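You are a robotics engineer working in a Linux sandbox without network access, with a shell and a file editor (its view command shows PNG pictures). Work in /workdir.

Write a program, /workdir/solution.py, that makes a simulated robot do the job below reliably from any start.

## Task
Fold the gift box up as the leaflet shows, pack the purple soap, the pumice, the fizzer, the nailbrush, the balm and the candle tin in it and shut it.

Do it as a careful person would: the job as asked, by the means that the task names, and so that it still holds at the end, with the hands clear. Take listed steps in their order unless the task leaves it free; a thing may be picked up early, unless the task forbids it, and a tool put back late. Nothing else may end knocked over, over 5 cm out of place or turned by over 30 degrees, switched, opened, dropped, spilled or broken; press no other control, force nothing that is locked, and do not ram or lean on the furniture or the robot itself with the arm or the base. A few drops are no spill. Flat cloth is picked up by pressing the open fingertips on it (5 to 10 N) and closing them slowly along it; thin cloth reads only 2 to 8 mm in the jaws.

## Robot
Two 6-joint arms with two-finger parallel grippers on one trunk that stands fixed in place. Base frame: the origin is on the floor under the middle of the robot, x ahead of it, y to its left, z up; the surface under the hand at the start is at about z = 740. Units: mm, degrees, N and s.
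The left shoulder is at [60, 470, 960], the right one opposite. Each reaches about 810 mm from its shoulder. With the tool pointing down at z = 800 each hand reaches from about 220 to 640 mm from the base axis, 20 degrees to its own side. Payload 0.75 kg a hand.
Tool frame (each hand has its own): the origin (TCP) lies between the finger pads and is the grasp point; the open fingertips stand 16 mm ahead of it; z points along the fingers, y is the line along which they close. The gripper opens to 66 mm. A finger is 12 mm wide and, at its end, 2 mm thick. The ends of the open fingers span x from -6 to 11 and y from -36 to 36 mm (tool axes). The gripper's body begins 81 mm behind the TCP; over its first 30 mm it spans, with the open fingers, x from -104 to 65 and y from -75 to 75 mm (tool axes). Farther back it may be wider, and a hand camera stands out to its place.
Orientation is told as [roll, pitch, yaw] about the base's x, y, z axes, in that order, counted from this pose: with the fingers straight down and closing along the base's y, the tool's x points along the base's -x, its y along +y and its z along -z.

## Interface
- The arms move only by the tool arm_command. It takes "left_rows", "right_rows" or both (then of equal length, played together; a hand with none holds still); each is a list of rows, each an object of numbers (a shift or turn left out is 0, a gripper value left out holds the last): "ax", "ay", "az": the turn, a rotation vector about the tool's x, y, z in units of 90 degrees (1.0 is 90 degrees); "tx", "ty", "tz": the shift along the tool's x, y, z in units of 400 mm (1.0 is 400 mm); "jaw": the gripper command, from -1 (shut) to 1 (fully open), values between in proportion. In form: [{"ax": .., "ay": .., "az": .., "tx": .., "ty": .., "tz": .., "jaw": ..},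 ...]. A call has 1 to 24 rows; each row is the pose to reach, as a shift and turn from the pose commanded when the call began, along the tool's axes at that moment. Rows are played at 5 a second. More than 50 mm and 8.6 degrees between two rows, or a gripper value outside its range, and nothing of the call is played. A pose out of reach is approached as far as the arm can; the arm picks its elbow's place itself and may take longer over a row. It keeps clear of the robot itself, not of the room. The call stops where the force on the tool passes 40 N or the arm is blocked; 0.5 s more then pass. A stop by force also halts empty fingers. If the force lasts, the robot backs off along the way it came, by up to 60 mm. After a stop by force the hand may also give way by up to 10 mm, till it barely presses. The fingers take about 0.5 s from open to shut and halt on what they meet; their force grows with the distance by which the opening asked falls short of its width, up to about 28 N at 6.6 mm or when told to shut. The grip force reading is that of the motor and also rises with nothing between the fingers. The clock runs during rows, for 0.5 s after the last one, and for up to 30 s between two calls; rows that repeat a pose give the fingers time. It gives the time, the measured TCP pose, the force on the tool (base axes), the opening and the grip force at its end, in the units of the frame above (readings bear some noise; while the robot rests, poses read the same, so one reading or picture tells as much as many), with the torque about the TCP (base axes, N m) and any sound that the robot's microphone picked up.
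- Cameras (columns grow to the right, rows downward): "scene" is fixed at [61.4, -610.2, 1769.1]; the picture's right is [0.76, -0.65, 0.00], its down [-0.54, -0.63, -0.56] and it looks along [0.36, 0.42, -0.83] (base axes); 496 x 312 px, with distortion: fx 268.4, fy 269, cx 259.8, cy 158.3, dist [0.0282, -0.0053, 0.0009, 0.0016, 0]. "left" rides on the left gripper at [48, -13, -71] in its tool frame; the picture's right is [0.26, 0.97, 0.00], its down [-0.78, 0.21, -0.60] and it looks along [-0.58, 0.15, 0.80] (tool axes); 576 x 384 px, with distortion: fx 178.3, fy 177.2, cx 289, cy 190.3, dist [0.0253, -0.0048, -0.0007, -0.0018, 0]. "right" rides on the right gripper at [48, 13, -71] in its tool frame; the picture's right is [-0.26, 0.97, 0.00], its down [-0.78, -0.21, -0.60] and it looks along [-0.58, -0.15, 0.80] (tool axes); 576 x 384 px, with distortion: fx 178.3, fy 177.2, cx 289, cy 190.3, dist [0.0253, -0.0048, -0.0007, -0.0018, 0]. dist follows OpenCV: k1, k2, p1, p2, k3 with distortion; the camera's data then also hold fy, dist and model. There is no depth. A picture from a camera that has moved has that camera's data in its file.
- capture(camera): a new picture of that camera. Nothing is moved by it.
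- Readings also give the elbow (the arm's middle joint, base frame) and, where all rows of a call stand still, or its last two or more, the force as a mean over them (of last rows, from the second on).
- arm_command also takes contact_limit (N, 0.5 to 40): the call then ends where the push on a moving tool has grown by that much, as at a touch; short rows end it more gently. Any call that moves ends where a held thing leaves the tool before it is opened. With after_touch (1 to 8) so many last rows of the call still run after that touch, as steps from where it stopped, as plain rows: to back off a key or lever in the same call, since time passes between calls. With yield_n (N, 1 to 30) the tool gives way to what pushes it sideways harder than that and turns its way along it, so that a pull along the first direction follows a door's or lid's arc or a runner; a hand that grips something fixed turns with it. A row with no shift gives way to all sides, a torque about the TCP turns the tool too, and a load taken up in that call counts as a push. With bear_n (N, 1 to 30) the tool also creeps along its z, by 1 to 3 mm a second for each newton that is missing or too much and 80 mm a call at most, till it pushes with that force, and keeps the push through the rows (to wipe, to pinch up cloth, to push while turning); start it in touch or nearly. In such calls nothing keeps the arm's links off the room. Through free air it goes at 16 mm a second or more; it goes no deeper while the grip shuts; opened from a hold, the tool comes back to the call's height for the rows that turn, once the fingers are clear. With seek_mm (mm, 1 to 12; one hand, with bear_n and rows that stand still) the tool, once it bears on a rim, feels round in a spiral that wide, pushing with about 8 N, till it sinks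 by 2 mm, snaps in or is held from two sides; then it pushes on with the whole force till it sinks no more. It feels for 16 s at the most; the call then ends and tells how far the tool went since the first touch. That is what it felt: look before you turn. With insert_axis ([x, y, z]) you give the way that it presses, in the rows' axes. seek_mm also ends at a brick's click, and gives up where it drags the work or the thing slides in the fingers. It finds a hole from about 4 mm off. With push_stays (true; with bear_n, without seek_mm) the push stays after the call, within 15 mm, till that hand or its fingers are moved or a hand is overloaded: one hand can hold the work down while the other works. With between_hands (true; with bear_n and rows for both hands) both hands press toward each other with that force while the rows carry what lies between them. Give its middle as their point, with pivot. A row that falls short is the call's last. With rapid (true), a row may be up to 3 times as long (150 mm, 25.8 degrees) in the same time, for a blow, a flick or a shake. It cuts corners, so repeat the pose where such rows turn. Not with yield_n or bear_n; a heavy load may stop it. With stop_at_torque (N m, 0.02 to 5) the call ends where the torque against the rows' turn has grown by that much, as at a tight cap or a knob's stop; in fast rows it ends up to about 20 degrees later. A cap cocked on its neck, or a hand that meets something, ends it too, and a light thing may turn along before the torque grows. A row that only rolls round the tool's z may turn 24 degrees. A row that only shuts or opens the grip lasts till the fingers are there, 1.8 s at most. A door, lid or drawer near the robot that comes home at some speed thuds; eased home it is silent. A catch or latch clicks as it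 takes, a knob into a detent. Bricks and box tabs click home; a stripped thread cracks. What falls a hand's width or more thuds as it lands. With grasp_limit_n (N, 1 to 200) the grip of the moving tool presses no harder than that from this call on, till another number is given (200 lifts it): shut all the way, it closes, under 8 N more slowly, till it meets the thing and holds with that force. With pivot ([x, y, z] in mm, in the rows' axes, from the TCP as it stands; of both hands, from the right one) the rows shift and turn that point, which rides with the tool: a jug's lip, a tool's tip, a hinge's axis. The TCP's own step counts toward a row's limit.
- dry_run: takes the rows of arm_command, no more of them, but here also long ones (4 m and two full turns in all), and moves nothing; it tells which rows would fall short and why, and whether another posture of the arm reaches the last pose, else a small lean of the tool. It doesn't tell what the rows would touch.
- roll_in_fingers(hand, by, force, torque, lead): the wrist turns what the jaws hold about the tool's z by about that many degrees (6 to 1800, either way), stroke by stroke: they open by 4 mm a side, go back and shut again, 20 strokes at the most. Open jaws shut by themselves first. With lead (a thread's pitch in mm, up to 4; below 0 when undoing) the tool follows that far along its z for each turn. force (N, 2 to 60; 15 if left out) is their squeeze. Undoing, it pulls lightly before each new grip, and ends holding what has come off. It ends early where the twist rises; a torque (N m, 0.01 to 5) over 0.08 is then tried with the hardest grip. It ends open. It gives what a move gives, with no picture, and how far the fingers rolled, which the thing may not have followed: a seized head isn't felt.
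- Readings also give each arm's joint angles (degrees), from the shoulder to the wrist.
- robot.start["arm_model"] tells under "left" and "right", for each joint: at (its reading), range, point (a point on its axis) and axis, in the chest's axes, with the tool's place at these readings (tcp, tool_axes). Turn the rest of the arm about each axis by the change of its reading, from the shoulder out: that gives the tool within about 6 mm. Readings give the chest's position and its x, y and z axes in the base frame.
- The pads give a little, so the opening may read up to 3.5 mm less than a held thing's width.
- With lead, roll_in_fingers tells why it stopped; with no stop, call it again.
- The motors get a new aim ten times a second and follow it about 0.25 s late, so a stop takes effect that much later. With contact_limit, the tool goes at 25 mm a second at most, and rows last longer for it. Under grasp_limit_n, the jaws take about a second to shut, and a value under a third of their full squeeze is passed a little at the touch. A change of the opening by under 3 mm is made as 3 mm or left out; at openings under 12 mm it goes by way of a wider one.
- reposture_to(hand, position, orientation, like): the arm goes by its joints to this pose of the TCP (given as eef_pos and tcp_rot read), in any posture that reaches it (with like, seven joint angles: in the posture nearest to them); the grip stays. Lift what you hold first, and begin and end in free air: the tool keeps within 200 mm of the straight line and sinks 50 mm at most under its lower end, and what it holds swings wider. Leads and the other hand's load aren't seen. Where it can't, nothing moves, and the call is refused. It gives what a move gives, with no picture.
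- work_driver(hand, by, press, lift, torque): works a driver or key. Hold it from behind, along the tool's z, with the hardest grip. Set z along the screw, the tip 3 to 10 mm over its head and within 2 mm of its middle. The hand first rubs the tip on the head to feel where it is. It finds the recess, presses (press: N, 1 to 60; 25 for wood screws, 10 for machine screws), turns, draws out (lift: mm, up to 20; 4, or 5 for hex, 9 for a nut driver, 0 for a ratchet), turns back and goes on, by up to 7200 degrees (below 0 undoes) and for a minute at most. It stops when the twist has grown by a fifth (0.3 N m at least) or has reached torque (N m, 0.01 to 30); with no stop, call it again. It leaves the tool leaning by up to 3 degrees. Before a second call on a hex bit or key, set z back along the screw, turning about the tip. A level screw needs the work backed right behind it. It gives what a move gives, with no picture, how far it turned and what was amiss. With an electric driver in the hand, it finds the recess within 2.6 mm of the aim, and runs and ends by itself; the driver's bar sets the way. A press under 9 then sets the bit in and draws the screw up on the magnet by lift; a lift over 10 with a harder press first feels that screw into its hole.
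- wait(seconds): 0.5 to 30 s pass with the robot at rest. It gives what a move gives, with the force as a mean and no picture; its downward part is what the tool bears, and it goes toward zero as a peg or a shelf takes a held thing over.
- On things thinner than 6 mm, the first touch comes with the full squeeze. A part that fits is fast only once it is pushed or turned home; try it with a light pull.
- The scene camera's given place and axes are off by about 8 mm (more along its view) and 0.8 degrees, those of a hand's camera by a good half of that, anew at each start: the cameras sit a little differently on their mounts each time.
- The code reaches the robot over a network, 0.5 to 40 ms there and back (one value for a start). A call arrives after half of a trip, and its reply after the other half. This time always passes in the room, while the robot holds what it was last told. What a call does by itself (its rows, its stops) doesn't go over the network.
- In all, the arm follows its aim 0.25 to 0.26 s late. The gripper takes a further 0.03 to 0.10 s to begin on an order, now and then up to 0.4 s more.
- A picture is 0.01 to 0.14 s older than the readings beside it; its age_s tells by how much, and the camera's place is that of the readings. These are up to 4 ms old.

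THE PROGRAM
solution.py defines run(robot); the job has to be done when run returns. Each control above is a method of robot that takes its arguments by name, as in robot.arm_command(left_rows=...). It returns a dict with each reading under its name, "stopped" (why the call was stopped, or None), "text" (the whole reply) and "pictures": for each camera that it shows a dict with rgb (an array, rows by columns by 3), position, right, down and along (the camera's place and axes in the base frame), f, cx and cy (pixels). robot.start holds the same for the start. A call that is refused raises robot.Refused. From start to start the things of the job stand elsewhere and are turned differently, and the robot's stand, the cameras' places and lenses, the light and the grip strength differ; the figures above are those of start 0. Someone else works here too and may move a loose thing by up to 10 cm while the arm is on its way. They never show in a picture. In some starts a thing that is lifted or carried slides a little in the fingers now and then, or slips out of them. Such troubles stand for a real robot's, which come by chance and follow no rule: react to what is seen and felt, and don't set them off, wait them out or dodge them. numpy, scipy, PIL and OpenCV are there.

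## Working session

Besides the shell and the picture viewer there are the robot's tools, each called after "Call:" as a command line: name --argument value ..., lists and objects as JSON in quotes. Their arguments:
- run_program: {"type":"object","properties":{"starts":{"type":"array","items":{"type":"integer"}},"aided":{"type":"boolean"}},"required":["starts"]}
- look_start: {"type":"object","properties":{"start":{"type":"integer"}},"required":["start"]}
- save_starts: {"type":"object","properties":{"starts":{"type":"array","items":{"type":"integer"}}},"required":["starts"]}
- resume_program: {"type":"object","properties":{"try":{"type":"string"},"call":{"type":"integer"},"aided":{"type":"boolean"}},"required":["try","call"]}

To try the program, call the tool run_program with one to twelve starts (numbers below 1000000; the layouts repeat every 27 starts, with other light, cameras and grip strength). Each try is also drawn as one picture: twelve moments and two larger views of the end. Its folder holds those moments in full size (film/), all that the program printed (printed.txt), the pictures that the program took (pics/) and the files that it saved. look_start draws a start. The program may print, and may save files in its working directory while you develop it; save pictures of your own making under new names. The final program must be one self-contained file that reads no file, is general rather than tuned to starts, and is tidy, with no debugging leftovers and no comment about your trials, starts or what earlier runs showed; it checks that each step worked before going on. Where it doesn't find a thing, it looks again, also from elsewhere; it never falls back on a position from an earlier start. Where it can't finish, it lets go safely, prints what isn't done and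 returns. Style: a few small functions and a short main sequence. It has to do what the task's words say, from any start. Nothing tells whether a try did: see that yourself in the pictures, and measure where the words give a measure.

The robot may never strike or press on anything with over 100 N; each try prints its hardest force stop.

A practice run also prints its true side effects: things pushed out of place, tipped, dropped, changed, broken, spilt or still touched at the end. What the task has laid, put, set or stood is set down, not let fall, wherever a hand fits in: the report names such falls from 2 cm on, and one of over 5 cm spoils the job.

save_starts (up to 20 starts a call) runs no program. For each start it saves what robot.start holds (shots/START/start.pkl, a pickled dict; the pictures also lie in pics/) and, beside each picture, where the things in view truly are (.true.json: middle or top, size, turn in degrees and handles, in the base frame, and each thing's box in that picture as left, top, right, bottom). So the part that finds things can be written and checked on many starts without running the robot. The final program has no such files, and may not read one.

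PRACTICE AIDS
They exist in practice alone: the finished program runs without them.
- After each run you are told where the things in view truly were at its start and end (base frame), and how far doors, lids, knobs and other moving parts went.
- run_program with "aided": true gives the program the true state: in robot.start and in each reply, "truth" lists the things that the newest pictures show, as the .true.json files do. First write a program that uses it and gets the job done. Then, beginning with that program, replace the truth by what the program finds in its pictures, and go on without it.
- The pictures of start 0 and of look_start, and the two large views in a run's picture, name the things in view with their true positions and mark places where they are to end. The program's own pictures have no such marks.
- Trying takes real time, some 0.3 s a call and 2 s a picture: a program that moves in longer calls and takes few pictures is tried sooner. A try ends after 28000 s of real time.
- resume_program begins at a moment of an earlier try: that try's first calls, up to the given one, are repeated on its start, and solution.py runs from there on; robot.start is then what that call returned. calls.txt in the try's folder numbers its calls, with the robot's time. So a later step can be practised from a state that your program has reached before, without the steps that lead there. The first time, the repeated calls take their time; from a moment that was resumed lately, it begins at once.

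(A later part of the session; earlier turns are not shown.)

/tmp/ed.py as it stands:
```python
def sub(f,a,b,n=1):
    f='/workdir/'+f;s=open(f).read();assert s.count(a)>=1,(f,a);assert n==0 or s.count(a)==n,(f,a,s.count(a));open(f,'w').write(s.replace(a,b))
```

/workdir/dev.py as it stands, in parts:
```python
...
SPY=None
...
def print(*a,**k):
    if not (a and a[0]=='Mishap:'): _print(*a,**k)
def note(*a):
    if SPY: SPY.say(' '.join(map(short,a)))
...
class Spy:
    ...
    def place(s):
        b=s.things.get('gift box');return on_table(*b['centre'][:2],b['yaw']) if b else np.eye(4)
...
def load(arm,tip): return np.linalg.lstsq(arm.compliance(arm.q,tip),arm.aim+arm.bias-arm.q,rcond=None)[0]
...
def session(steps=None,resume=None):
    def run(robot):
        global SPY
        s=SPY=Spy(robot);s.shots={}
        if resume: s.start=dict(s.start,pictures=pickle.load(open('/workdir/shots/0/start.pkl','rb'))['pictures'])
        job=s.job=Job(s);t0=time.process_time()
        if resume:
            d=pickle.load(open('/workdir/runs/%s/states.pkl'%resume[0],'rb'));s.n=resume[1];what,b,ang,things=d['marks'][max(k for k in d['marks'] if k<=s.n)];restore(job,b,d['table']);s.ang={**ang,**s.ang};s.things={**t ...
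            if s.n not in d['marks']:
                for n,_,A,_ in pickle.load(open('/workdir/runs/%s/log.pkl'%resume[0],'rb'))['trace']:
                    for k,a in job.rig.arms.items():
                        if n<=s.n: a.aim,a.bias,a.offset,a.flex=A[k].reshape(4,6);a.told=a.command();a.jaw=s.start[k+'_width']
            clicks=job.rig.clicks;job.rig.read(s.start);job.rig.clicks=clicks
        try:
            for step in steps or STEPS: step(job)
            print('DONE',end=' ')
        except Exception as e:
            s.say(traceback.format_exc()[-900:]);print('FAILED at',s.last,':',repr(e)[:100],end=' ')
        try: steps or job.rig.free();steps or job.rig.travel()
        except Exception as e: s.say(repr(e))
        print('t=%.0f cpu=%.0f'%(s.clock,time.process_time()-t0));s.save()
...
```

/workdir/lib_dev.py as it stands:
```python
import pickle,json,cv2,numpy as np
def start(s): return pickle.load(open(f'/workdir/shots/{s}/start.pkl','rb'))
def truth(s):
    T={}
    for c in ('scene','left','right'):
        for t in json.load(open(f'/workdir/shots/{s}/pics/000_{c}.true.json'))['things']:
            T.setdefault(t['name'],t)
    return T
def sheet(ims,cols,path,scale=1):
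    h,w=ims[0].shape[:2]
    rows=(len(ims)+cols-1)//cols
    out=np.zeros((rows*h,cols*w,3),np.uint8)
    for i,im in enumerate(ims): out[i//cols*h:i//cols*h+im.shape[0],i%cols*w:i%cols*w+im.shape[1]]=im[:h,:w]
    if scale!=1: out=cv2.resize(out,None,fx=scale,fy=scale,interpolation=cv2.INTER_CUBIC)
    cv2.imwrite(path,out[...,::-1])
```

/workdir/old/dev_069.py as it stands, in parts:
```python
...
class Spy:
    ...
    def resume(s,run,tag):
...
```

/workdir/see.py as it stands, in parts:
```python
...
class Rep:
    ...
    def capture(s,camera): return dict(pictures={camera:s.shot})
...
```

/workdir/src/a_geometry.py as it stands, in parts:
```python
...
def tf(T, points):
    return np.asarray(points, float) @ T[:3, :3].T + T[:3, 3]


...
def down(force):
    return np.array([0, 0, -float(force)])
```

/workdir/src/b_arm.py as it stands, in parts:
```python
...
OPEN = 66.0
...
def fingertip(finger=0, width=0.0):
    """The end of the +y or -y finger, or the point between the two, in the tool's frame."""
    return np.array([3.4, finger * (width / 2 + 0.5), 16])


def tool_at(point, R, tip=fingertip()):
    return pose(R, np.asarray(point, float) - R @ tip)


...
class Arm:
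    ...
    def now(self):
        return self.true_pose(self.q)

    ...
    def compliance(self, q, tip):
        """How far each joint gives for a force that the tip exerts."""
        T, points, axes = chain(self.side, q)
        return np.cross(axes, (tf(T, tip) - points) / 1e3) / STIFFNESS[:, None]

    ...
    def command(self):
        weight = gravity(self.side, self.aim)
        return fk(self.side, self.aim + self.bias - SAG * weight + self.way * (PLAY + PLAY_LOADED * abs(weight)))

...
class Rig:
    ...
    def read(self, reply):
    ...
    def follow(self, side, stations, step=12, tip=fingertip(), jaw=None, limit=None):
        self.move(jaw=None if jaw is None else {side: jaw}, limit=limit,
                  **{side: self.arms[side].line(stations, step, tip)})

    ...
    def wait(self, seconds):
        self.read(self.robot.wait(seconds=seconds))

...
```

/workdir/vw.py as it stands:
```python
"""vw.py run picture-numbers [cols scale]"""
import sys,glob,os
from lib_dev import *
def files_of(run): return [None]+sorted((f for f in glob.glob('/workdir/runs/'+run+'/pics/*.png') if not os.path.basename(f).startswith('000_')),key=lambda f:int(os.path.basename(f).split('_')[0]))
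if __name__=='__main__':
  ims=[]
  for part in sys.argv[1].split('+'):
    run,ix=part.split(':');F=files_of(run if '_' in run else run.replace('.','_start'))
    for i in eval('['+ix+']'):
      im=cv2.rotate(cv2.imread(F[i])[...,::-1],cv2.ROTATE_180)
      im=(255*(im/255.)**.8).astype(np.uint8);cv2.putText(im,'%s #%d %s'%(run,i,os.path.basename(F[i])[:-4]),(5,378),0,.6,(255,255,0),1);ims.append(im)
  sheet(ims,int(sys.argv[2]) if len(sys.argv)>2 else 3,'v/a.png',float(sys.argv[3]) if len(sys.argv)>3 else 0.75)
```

View /workdir/v/a.png

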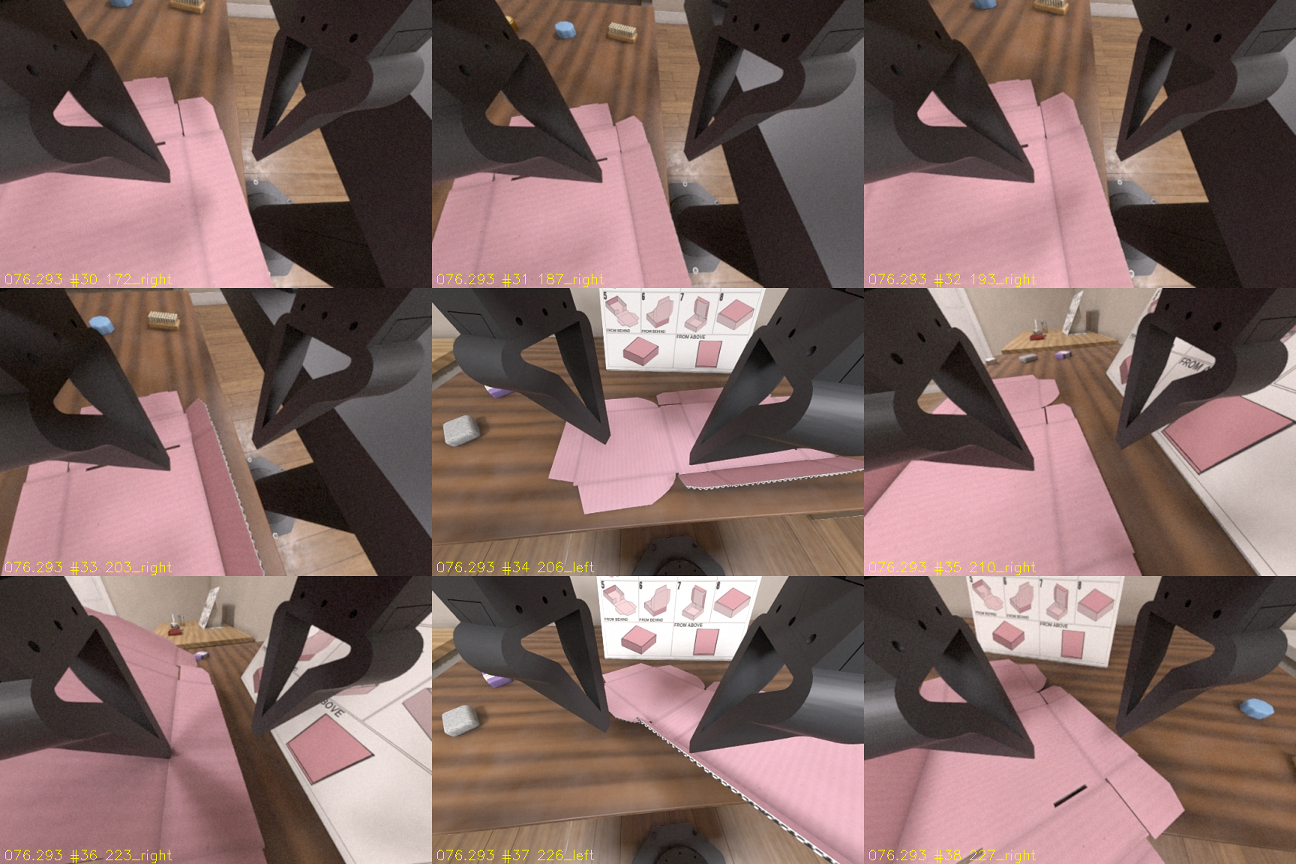

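```bash
cd /workdir; grep -c capture runs/076_start279/calls.txt; awk '/capture/{n++; printf "#%d@%s(%ss) ", n,$1,$2}' runs/076_start279/calls.txt | tr ' ' '\n' | sed -n '88,135p' | tr '\n' ' '
```

```text
214
#88@464(824.3s) #89@465(824.4s) #90@468(828.8s) #91@481(853.3s) #92@486(858.2s) #93@495(874.6s) #94@504(888.4s) #95@509(893.8s) #96@510(893.9s) #97@513(897.9s) #98@514(898.0s) #99@517(902.2s) #100@518(902.3s) #101@521(907.5s) #102@522(907.7s) #103@525(913.4s) #104@526(913.5s) #105@529(918.3s) #106@539(945.1s) #107@542(949.6s) #108@543(949.8s) #109@549(966.4s) #110@553(973.5s) #111@563(997.3s) #112@566(1001.4s) #113@567(1001.5s) #114@570(1005.7s) #115@571(1006.0s) #116@574(1010.1s) #117@575(1010.2s) #118@578(1015.5s) #119@579(1015.8s) #120@582(1019.4s) #121@589(1029.4s) #122@592(1034.2s) #123@593(1034.3s) #124@596(1038.4s) #125@597(1038.7s) #126@600(1042.8s) #127@601(1043.0s) #128@604(1048.3s) #129@605(1048.6s) #130@608(1054.3s) #131@609(1054.5s) #132@617(1078.5s) #133@621(1087.7s) #134@622(1088.1s) #135@630(1111.8s) 
```

View /workdir/runs/076_start279/film.png

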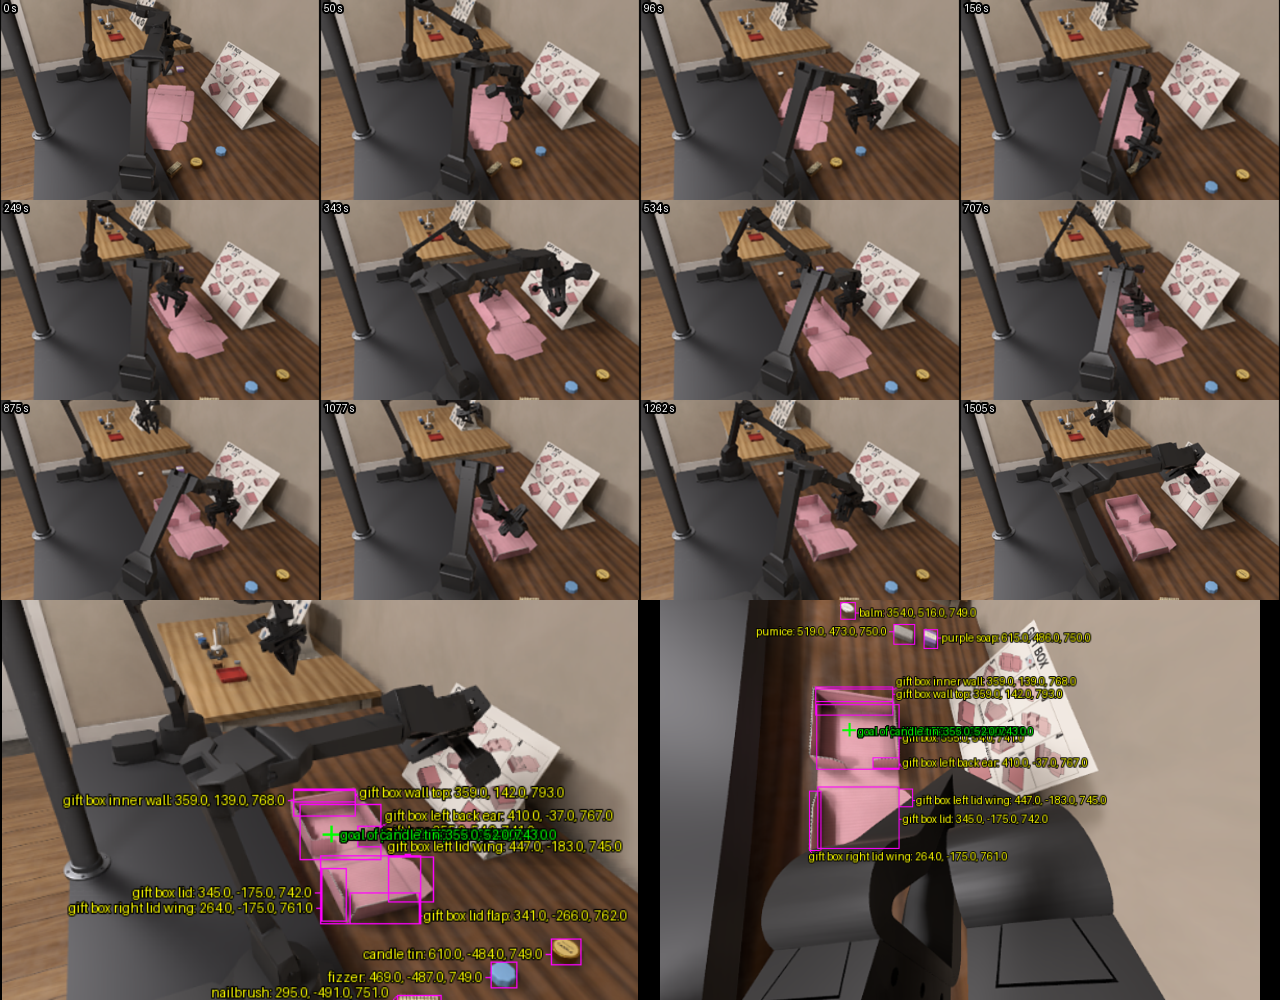

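```bash
cd /workdir; python3 vw.py 076.279:94,96,105,106,107,108,109,110,111,112,113,120,121,122,123,132 4 0.62; sed -n '495,632p' runs/076_start279/calls.txt | awk '{printf "%s:%d%s ", $1,$2,substr($4,1,1)}'
```

```text
495:874c 496:876a 497:877a 498:879a 499:882a 500:883a 501:885a 502:887a 503:888a 504:888c 505:889r 506:890r 507:892a 508:893w 509:893c 510:893c 511:896a 512:897w 513:897c 514:898c 515:901a 516:902w 517:902c 518:902c 519:906a 520:907w 521:907c 522:907c 523:912a 524:913w 525:913c 526:913c 527:916a 528:918a 529:918c 530:920a 531:921a 532:929a 533:930a 534:935a 535:938w 536:942a 537:944a 538:945a 539:945c 540:948a 541:949w 542:949c 543:949c 544:953a 545:958a 546:961w 547:965a 548:966a 549:966c 550:969a 551:972a 552:973a 553:973c 554:975a 555:976a 556:981a 557:982a 558:987a 559:990w 560:994a 561:996a 562:997a 563:997c 564:1000a 565:1001w 566:1001c 567:1001c 568:1004a 569:1005w 570:1005c 571:1006c 572:1009a 573:1010w 574:1010c 575:1010c 576:1014a 577:1015w 578:1015c 579:1015c 580:1018a 581:1019a 582:1019c 583:1021a 584:1024a 585:1025a 586:1026a 587:1028a 588:1029a 589:1029c 590:1033a 591:1034w 592:1034c 593:1034c 594:1037a 595:1038w 596:1038c 597:1038c 598:1041a 599:1042w 600:1042c 601:1043c 602:1047a 603:1048w 604:1048c 605:1048c 606:1053a 607:1054w 608:1054c 609:1054c 610:1060a 611:1063a 612:1068a 613:1069a 614:1073w 615:1077a 616:1078a 617:1078c 618:1084a 619:1086a 620:1087w 621:1087c 622:1088c 623:1093a 624:1096a 625:1101a 626:1103a 627:1106w 628:1110a 629:1111a 630:1111c 631:1117a 632:1119a 
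```

View /workdir/v/a.png

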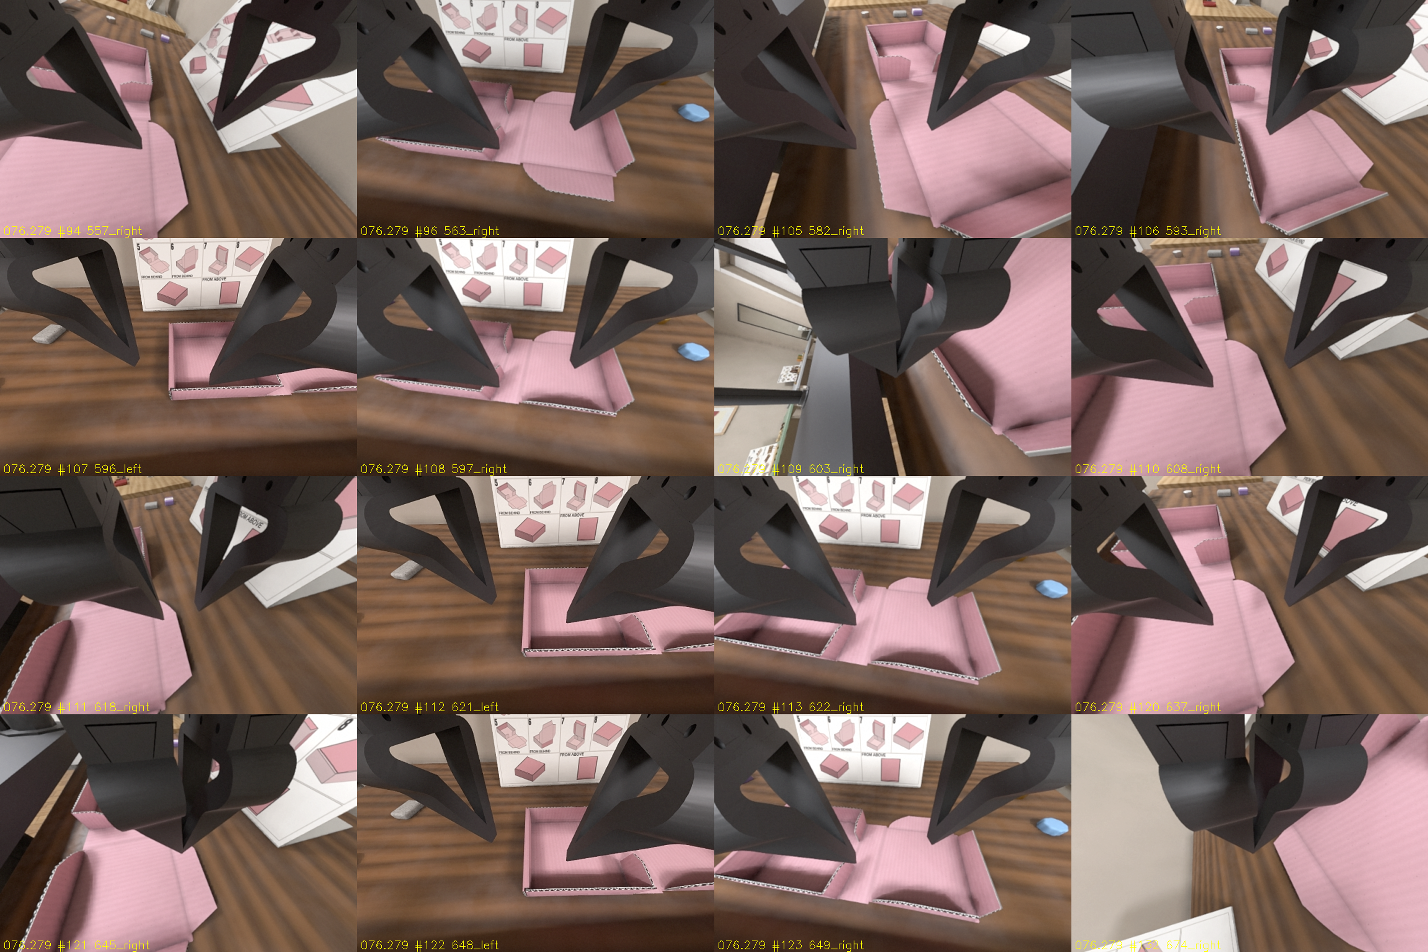

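```bash
cd /workdir; python3 - <<'E'
exec(open('/tmp/ed.py').read())
sub('dev.py',"        if resume:\n            d=pickle","        if resume and resume[0]:\n            d=pickle")
E
cat > xp.py <<'E'
exec(open('/workdir/dev.py').read())
def setup(job,force=True):
    rig=job.rig;side='right';arm=rig.arms[side];SPY.capture(camera=side)
    f=min((1,-1),key=lambda f:tf(arm.now(),fingertip(f,57))[0]);tip=fingertip(f,57)
    out=SPY.place()[:3,0].copy();out[2]=0
    if force: arm.bias=arm.compliance(arm.q,tip)@(down(19)-5*out);arm.told=arm.command()
    arm.adrift=False;arm.jaw=37;T0=arm.now();P=tf(T0,tip);axis=np.cross(out,[0,0,1])
    lean0=np.degrees(np.arctan2(T0[:3,2]@out,-T0[2,2]))
    def at(dl,h=0,u=0,tip=tip): return tool_at(P+[0,0,h]+u*out,Rotation.from_rotvec(axis*dl,degrees=True).as_matrix()@T0[:3,:3],tip)
    def look(tag):
        SPY.capture(camera=side);b=SPY.things['gift box'];note(tag,'#%d'%SPY.npic,b['centre'],b['yaw'],'tilt',b.get('tilt'),'s+',SPY.ang.get('side+'),'w %.1f'%arm.width,'tip',tf(arm.now(),fingertip(f,arm.width)).round(1))
    note('lean0',lean0,f,P);look('start')
    return rig,side,arm,tip,at,look,f,out
E
cat > solution.py <<'E'
exec(open('/workdir/xp.py').read())
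def xp(job):
    rig,side,arm,tip,at,look,f,out=setup(job)
    rig.follow(side,[at(0,4)],12,tip);look('up4')
    rig.follow(side,[at(2,h) for h in (10,16,24,32,40,48,55,55,55,55)],12,tip,OPEN,200);look('up55')
    rig.follow(side,[at(-48,60)]);look('upright')
    rig.follow(side,[at(-48,20,0,fingertip(f,34))],jaw=34);look('narrow')
    rig.follow(side,[at(-48,0,0,fingertip(f,34)),(at(-48,0,0,fingertip(f,34)),down(8))]);look('down')
    rig.follow(side,[(at(-63,0,34,fingertip(-f,34)),down(8))]);look('leaned out')
    rig.follow(side,[at(-63,40,34,fingertip(-f,34))]);look('lifted')
run=session([xp],('',185))
E
```

```text
(no output)
```

Call:
resume_program --try "076_start293" --call 185 --aided true

```text
start 293: the program ran to its end; ended at 274 s after 12 calls; force stops 0; side effects: gift box right side is still touched; picture: runs/077_start293/film.png
truly, at the start (base frame, mm): gift box middle [393.0, -47.0, 741.0], turned 14.0 degrees; purple soap middle [537.0, 235.0, 750.0], turned -164.0 degrees; gift box inside top [392.0, -46.0, 743.0], turned 14.0 degrees; pumice middle [439.0, 488.0, 750.0], turned -139.0 degrees; fizzer middle [634.0, -313.0, 749.0], turned 151.0 degrees; nailbrush middle [547.0, -304.0, 751.0], turned 4.0 degrees; balm middle [486.0, 337.0, 749.0], turned -56.0 degrees; candle tin middle [662.0, -427.0, 749.0], turned -30.0 degrees; gift box lid middle [338.0, 176.0, 741.0], turned to 0.0 degrees (shut 90.0, open 0.0); gift box back wall middle [365.0, 67.0, 741.0], turned to -0.0 degrees (shut 90.0, open 0.0); gift box left lid wing middle [238.0, 155.0, 741.0], turned to 0.0 degrees (shut 90.0, open 0.0); gift box left back ear middle [256.0, 40.0, 741.0], turned to 0.0 degrees (shut 90.0, open 0.0); gift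 box right lid wing middle [436.0, 203.0, 741.0], turned to 0.0 degrees (shut 90.0, open 0.0); gift box right back ear middle [474.0, 93.0, 741.0], turned to 0.0 degrees (shut 90.0, open 0.0); gift box lid flap middle [313.0, 280.0, 741.0], turned to 0.0 degrees (shut 90.0, open 0.0); gift box left side middle [284.0, -74.0, 741.0], turned to 0.0 degrees (shut 90.0, open 0.0)
truly, at the end (base frame, mm): gift box middle [408.0, -65.0, 750.0], turned 1.0 degrees; purple soap middle [583.0, 499.0, 750.0], turned -136.0 degrees; gift box inside top [409.0, -63.0, 751.0], turned 1.0 degrees; pumice middle [439.0, 488.0, 750.0], turned -139.0 degrees; fizzer middle [489.0, -488.0, 749.0], turned 133.0 degrees; nailbrush middle [345.0, -488.0, 751.0], turned -18.0 degrees; balm middle [295.0, 495.0, 749.0], turned -34.0 degrees; candle tin middle [633.0, -492.0, 749.0], turned -36.0 degrees; gift box right side middle [520.0, -64.0, 741.0], turned to 5.5 degrees (shut 90.0, open 0.0); gift box right front ear middle [521.0, -181.0, 742.0], turned to 0.6 degrees (shut 90.0, open 0.0); gift box front wall middle [410.0, -182.0, 750.0], turned to 0.9 degrees (shut 90.0, open 0.0); gift box wall top middle [410.0, -211.0, 751.0], turned to 0.1 degrees (shut 90.0, open 0.0); gift box right back ear middle [519.0, 53.0, 742.0], turned to 0.1 degrees (shut 90.0, open 0.0); gift box inner wall middle [410.0, -239.0, 751.0], turned to 0.0 degrees (shut 90.0, open 0.0); gift box back wall middle [407.0, 52.0, 751.0], turned to 1.6 degrees (shut 90.0, open 0.0); gift box left side middle [306.0, -66.0, 778.0], turned to 45.9 degrees (shut 90.0, open 0.0)
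truly, parts that move: gift box lid turns from 90 (shut) to 0 (open) degrees: 0 at the start, 0 to 0.1 on the way, 0.1 at the end; gift box back wall turns from 90 (shut) to 0 (open) degrees: -0 at the start, -1 to 1.6 on the way, 1.6 at the end; gift box left lid wing turns from 90 (shut) to 0 (open) degrees: 0 at the start, 0 to 0 on the way, 0 at the end; gift box left back ear turns from 90 (shut) to 0 (open) degrees: 0 at the start, 0 to 0 on the way, 0 at the end; gift box right lid wing turns from 90 (shut) to 0 (open) degrees: 0 at the start, 0 to 0 on the way, 0 at the end; gift box right back ear turns from 90 (shut) to 0 (open) degrees: 0 at the start, 0 to 0.2 on the way, 0.1 at the end; gift box lid flap turns from 90 (shut) to 0 (open) degrees: 0 at the start, 0 to 0 on the way, 0 at the end; gift box left side turns from 90 (shut) to 0 (open) degrees: 0 at the start, 0 to 87.4 on the way, 45.9 at the end
FAILED at  : NoRoom("out of the right arm's reach") t=274 cpu=0
```

```bash
cd /workdir; grep -v "^ \+File\|^   *[a-z~^]" runs/077_start293/log.txt | cut -c1-200;  python3 vw.py 077.293:1,2,3,4,5,6,7 4 0.62
```

```text
   1  263 lean0 45 1 [473.3 -94.1 727.6]
   2  263 start #2 (409,-64,742) 2 tilt 0 s+ 14 w 35.4 tip [481.  -93.8 735.2]
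   4  264 up4 #3 (409,-65,742) 3 tilt 1 s+ 14 w 37.4 tip [480.7 -95.5 736.4]
   6  267 up55 #4 (406,-67,742) 0.00 tilt 0 s+ 14 w 66.0 tip [474.5 -99.6 774.3]
   8  271 upright #5 (406,-67,742) 0.00 tilt 0 s+ 14 w 66.0 tip [473.3 -97.9 784.7]
  10  272 narrow #6 (406,-67,744) 0.00 tilt 1 s+ 7 w 34.2 tip [480.  -98.2 745.8]
  12  274 down #7 (408,-65,750) 1 tilt 6 s+ 6 w 33.0 tip [484.8 -95.  741.3]
  12  274 Traceback (most recent call last):
    **{side: self.arms[side].line(stations, step, tip)})
<run_path>.NoRoom: out of the right arm's reach
```

View /workdir/v/a.png

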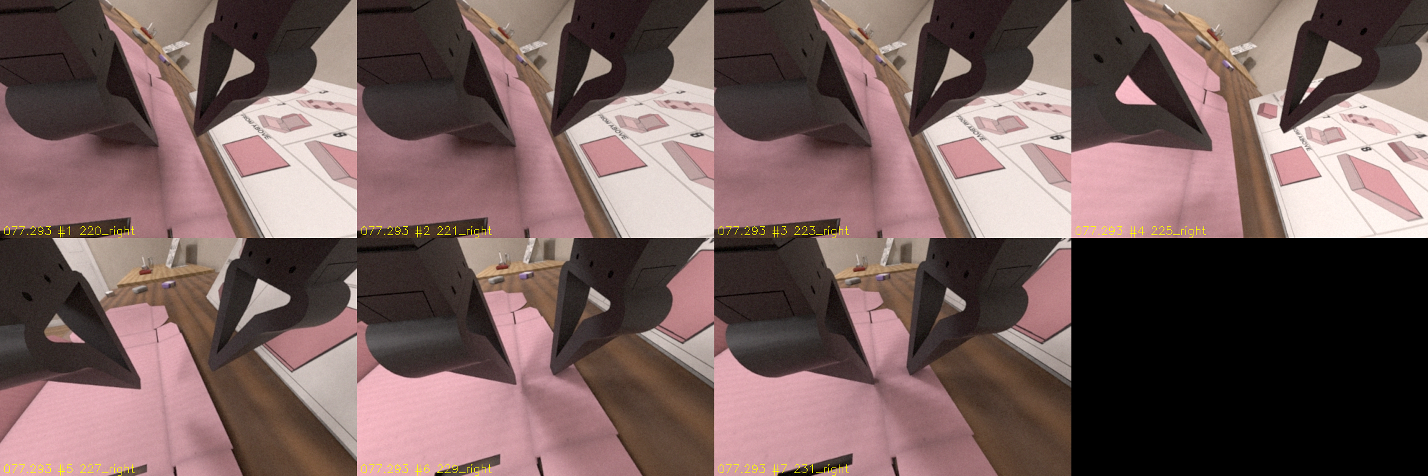

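```bash
cd /workdir; cat > solution.py <<'E'
exec(open('/workdir/xp.py').read())
def xp(job):
    rig,side,arm,tip,at,look,f,out=setup(job,False);arm.jaw=66
    rig.wait(1);look('wait')
    rig.follow(side,[at(-50,5)]);look('upright')
    rig.follow(side,[at(-50,-20)]);look('lower')
    rig.follow(side,[at(-50,-20)]*3,jaw=[34]);look('narrow')
    rig.follow(side,[at(-50,-45)]);look('down')
    rig.follow(side,[at(-50,0)]);look('up')
run=session([xp],('',187))
E
```

```text
(no output)
```

Call:
resume_program --try "076_start293" --call 187 --aided true

```text
start 293: the program ran to its end; ended at 278 s after 14 calls; force stops 0; side effects: none; picture: runs/078_start293/film.png
truly, at the start (base frame, mm): gift box middle [393.0, -47.0, 741.0], turned 14.0 degrees; purple soap middle [537.0, 235.0, 750.0], turned -164.0 degrees; gift box inside top [392.0, -46.0, 743.0], turned 14.0 degrees; pumice middle [439.0, 488.0, 750.0], turned -139.0 degrees; fizzer middle [634.0, -313.0, 749.0], turned 151.0 degrees; nailbrush middle [547.0, -304.0, 751.0], turned 4.0 degrees; balm middle [486.0, 337.0, 749.0], turned -56.0 degrees; candle tin middle [662.0, -427.0, 749.0], turned -30.0 degrees; gift box lid middle [338.0, 176.0, 741.0], turned to 0.0 degrees (shut 90.0, open 0.0); gift box back wall middle [365.0, 67.0, 741.0], turned to -0.0 degrees (shut 90.0, open 0.0); gift box left lid wing middle [238.0, 155.0, 741.0], turned to 0.0 degrees (shut 90.0, open 0.0); gift box left back ear middle [256.0, 40.0, 741.0], turned to 0.0 degrees (shut 90.0, open 0.0); gift box right lid wing middle [436.0, 203.0, 741.0], turned to 0.0 degrees (shut 90.0, open 0.0); gift box right back ear middle [474.0, 93.0, 741.0], turned to 0.0 degrees (shut 90.0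, open 0.0); gift box lid flap middle [313.0, 280.0, 741.0], turned to 0.0 degrees (shut 90.0, open 0.0); gift box left side middle [284.0, -74.0, 741.0], turned to 0.0 degrees (shut 90.0, open 0.0)
truly, at the end (base frame, mm): gift box middle [411.0, -57.0, 742.0], turned -2.0 degrees; purple soap middle [583.0, 499.0, 750.0], turned -136.0 degrees; gift box inside top [411.0, -56.0, 743.0], turned -2.0 degrees; pumice middle [439.0, 488.0, 750.0], turned -139.0 degrees; fizzer middle [489.0, -488.0, 749.0], turned 133.0 degrees; balm middle [295.0, 495.0, 749.0], turned -34.0 degrees; candle tin middle [633.0, -492.0, 749.0], turned -36.0 degrees; gift box right side middle [523.0, -62.0, 746.0], turned to 11.2 degrees (shut 90.0, open 0.0); gift box right front ear middle [518.0, -180.0, 747.0], turned to 1.3 degrees (shut 90.0, open 0.0); gift box front wall middle [406.0, -175.0, 741.0], turned to -0.0 degrees (shut 90.0, open 0.0); gift box right back ear middle [528.0, 55.0, 747.0], turned to 0.2 degrees (shut 90.0, open 0.0); gift box inner wall middle [404.0, -232.0, 742.0], turned to 0.1 degrees (shut 90.0, open 0.0); gift box back wall middle [416.0, 60.0, 742.0], turned to -0.0 degrees (shut 90.0, open 0.0); gift box left side middle [307.0, -53.0, 760.0], turned to 45.2 degrees (shut 90.0, open 0.0); gift box left front ear middle [302.0, -170.0, 760.0], turned to -0.2 degrees (shut 90.0, open 0.0); leaflet middle [747.0, 15.0, 873.0], turned -97.0 degrees
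truly, parts that move: gift box lid turns from 90 (shut) to 0 (open) degrees: 0 at the start, 0 to 0 on the way, 0 at the end; gift box back wall turns from 90 (shut) to 0 (open) degrees: -0 at the start, -2.8 to 0.3 on the way, -0 at the end; gift box left lid wing turns from 90 (shut) to 0 (open) degrees: 0 at the start, 0 to 0 on the way, 0 at the end; gift box left back ear turns from 90 (shut) to 0 (open) degrees: 0 at the start, -0.1 to 0 on the way, -0.1 at the end; gift box right lid wing turns from 90 (shut) to 0 (open) degrees: 0 at the start, 0 to 0.8 on the way, 0.8 at the end; gift box right back ear turns from 90 (shut) to 0 (open) degrees: 0 at the start, 0 to 0.2 on the way, 0.2 at the end; gift box lid flap turns from 90 (shut) to 0 (open) degrees: 0 at the start, 0 to 0 on the way, 0 at the end; gift box left side turns from 90 (shut) to 0 (open) degrees: 0 at the start, 0 to 46 on the way, 45.2 at the end
DONE t=278 cpu=0
```

```bash
cd /workdir; grep -v "^ \+File\|^   *[a-z~^]" runs/078_start293/log.txt | cut -c1-200;  python3 vw.py 078.293:1,3,4,5,6,7 3 0.8
```

```text
   1  267 lean0 47 1 [480.2 -94.1 786.4]
   2  267 start #2 (409,-61,772) 0.00 tilt 14 s+ 14 w 65.6 tip [477.3 -94.2 783.2]
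   4  268 wait #3 (409,-61,772) 0.00 tilt 14 s+ 14 w 65.6 tip [477.3 -94.2 783.5]
   6  272 upright #4 (410,-62,847) -1 tilt 32 s+ 13 w 65.6 tip [477.1 -92.1 799.2]
   8  273 lower #5 (409,-63,822) -1 tilt 34 s+ 13 w 65.6 tip [473.6 -93.1 770.9]
  10  275 narrow #6 (426,-62,823) -1 tilt 36 s+ 13 w 33.6 tip [489.6 -92.6 769.4]
  12  276 down #7 (411,-57,742) -2 tilt 0 s+ 11 w 33.6 tip [492.9 -90.3 750.5]
  14  278 up #8 (411,-57,742) -2 tilt 0 s+ 11 w 33.6 tip [492.7 -91.5 792.8]
```

View /workdir/v/a.png

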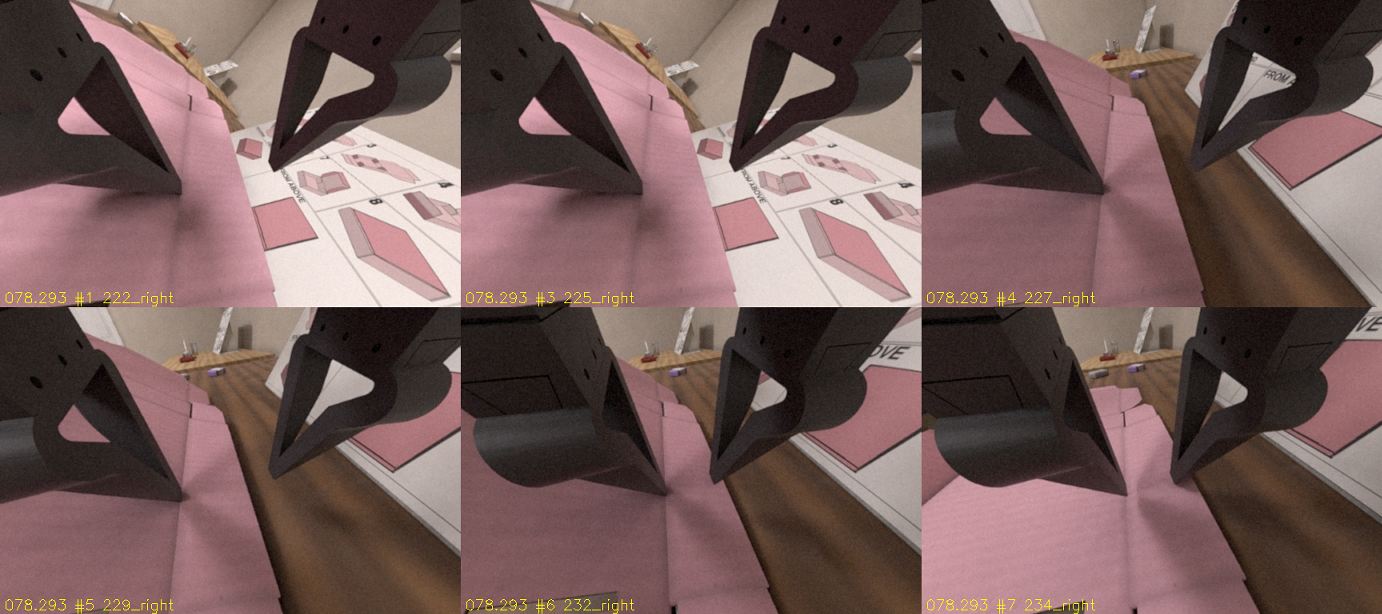

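```bash
cd /workdir; ls runs/078_start293/film; python3 - <<'E'
import cv2,glob,numpy as np
fs=sorted(glob.glob('/workdir/runs/078_start293/film/*.png'))
ims=[cv2.resize(cv2.imread(f)[120:400,150:500],None,fx=1.4,fy=1.4,interpolation=cv2.INTER_CUBIC) for f in fs[:9]]
cv2.imwrite('/workdir/v/a.png',np.vstack([np.hstack(ims[i:i+3]) for i in range(0,9,3)]))
E
```

```text
00_261s.png
01_261s.png
02_261s.png
03_275s.png
04_275s.png
05_275s.png
06_275s.png
07_275s.png
08_275s.png
09_278s.png
10_278s.png
11_278s.png
```

View /workdir/v/a.png

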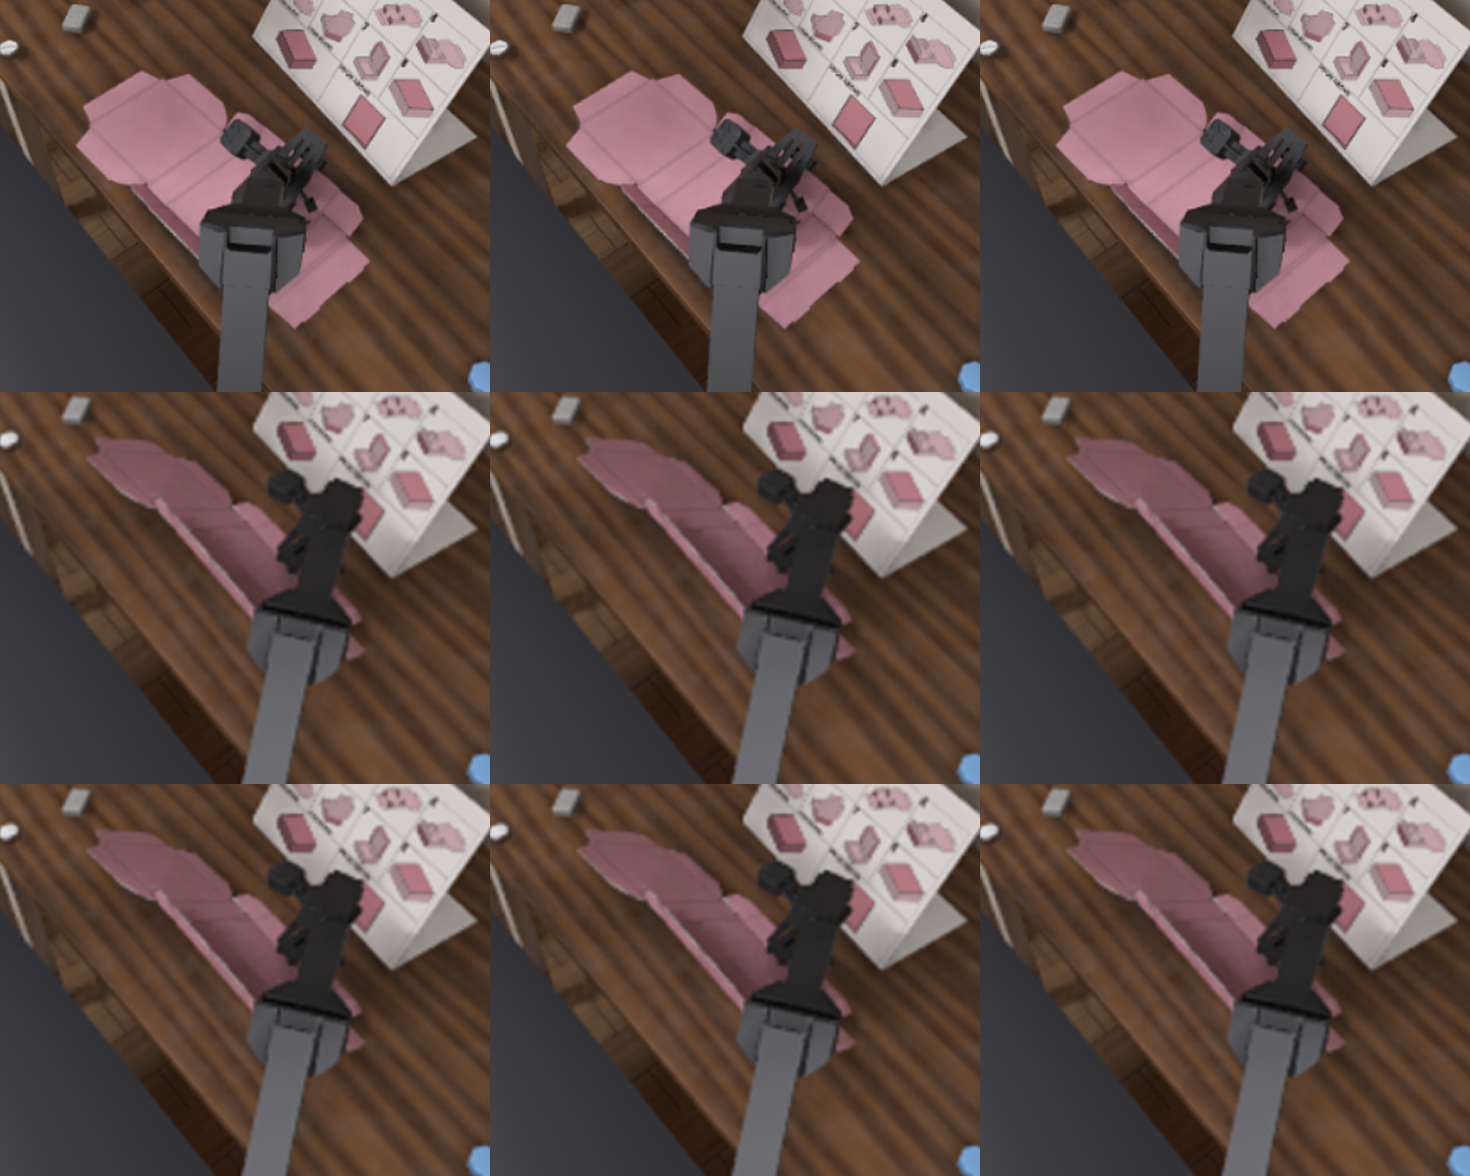

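```bash
cd /workdir; python3 - <<'E'
import cv2,numpy as np
from vw import files_of
F=files_of('078_start293');G=files_of('077_start293')
ims=[cv2.resize((255*(cv2.rotate(cv2.imread(f),cv2.ROTATE_180)[60:384,0:330]/255.)**.55).astype(np.uint8),None,fx=1.6,fy=1.6,interpolation=cv2.INTER_CUBIC) for f in (G[1],F[1],F[4],F[6],F[7],G[4])]
cv2.imwrite('v/a.png',np.vstack([np.hstack(ims[:3]),np.hstack(ims[3:])]))
import pickle
L=pickle.load(open('runs/078_start293/log.pkl','rb'))
for i in (2,5):
    s=L['shots'][i]
    for k,t in s['things'].items():
        if ('box' in t['name']): print(i,k,t['centre'],t.get('tilt'),t.get('now'))
E
```

```text
2 gift box [409.0, -61.0, 772.0] 14 NoneTraceback (most recent call last):
  File "<stdin>", line 11, in <module>
KeyError: 'centre'
```

View /workdir/v/a.png

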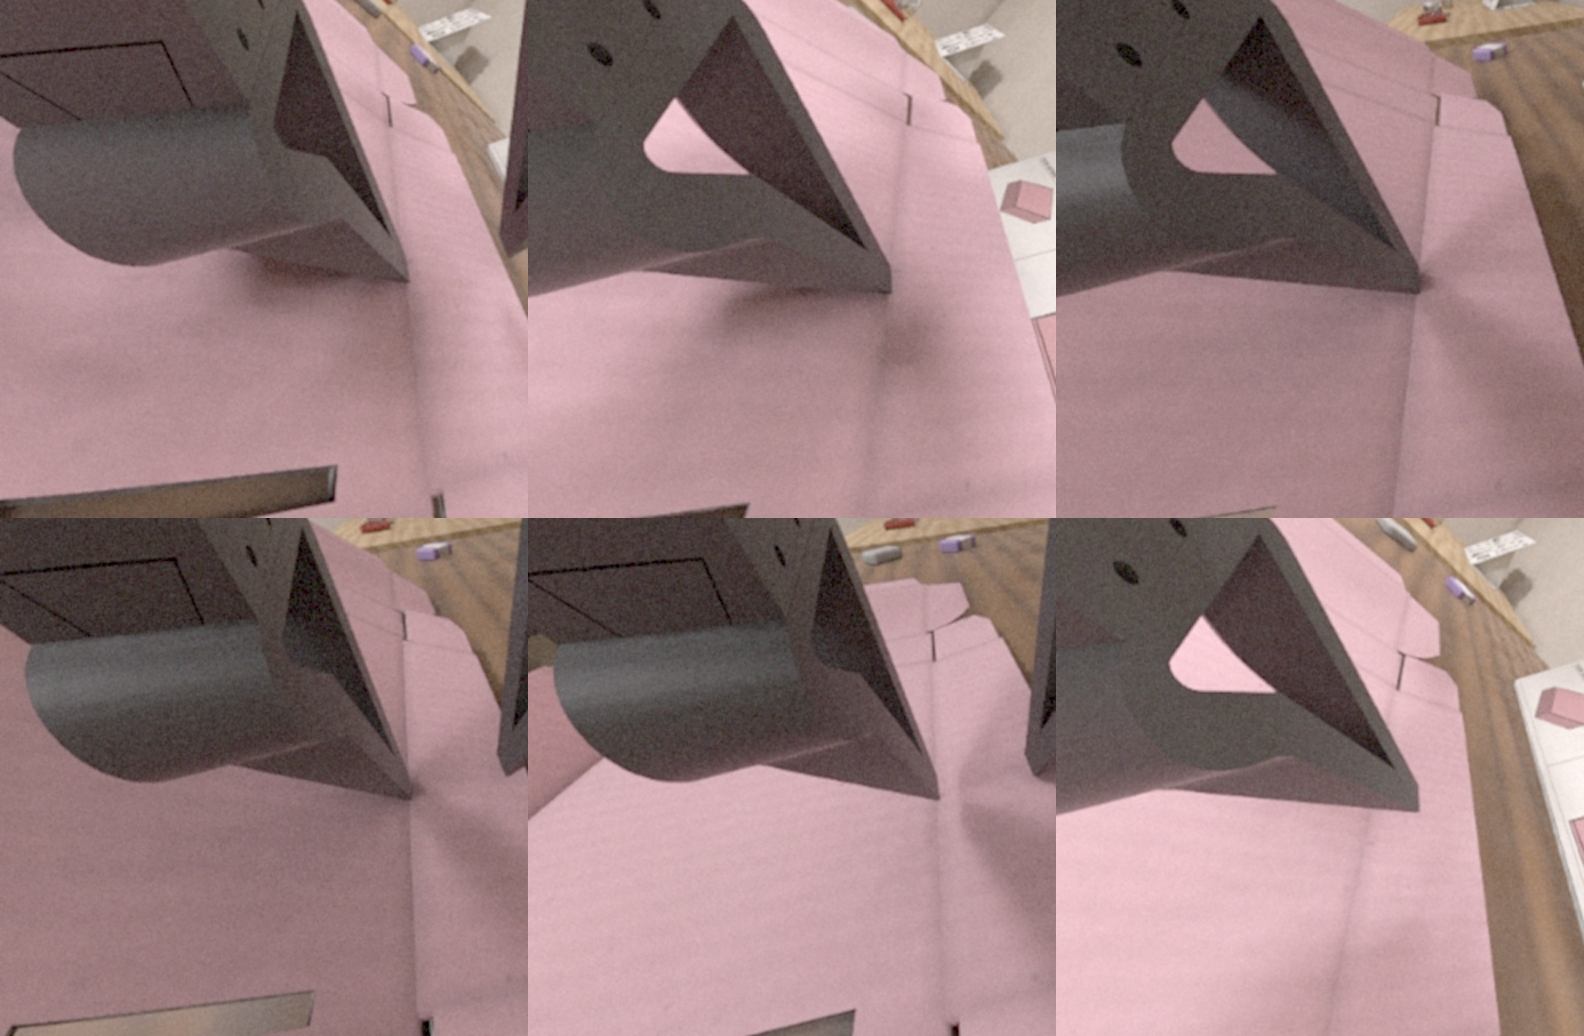

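```bash
cd /workdir; python3 - <<'E'
exec(open('/workdir/dev.py').read())
L=pickle.load(open('runs/078_start293/log.pkl','rb'))
for i in (2,4):
    s=L['shots'][i]
    for k,t in s['things'].items():
        if ('box' in t['name']): print(i,k,{a:b for a,b in t.items() if a in('centre','middle','top','handle','tilt','now','yaw','hinge')})
    n=s['call'];r=[t for t in L['trace'] if t[0]<=n][-1][3];print({k:v for k,v in r.items() if k.startswith('right')})
print(list(s['things'].values())[-1])
E
```

```text
2 gift box {'centre': [409.0, -61.0, 772.0], 'yaw': 0.0, 'tilt': 14}
2 inside {'top': [409.0, -59.0, 774.0], 'yaw': 0.0}
2 right side {'centre': [517.0, -62.0, 803.0], 'now': 13.8}
2 right front ear {'centre': [518.0, -179.0, 795.0], 'now': 1.3}
2 front wall {'centre': [411.0, -178.0, 764.0], 'now': 1.0}
2 right back ear {'centre': [515.0, 55.0, 812.0], 'now': 0.2}
2 wall top {'centre': [411.0, -207.0, 762.0], 'now': 0.3}
2 inner wall {'centre': [411.0, -235.0, 761.0], 'now': 0.1}
2 back wall {'centre': [408.0, 56.0, 780.0], 'now': -2.7}
2 left side {'centre': [304.0, -62.0, 767.0], 'now': 45.8}
2 left back ear {'centre': [302.0, 55.0, 775.0], 'now': 0.0}Traceback (most recent call last):
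  File "<stdin>", line 7, in <module>
IndexError: list index out of range
```

```bash
cd /workdir; cat > solution.py <<'E'
exec(open('/workdir/xp.py').read())
def xp(job):
    rig,side,arm,tip,at,look,f,out=setup(job,False);arm.jaw=66
    rig.follow(side,[at(0,-41)]);look('low')
    rig.follow(side,[at(-24,-44)]);look('half')
    rig.follow(side,[at(-48,-47)]);look('upright')
    rig.follow(side,[at(-48,5)]);look('up')
run=session([xp],('',187))
E
```

```text
(no output)
```

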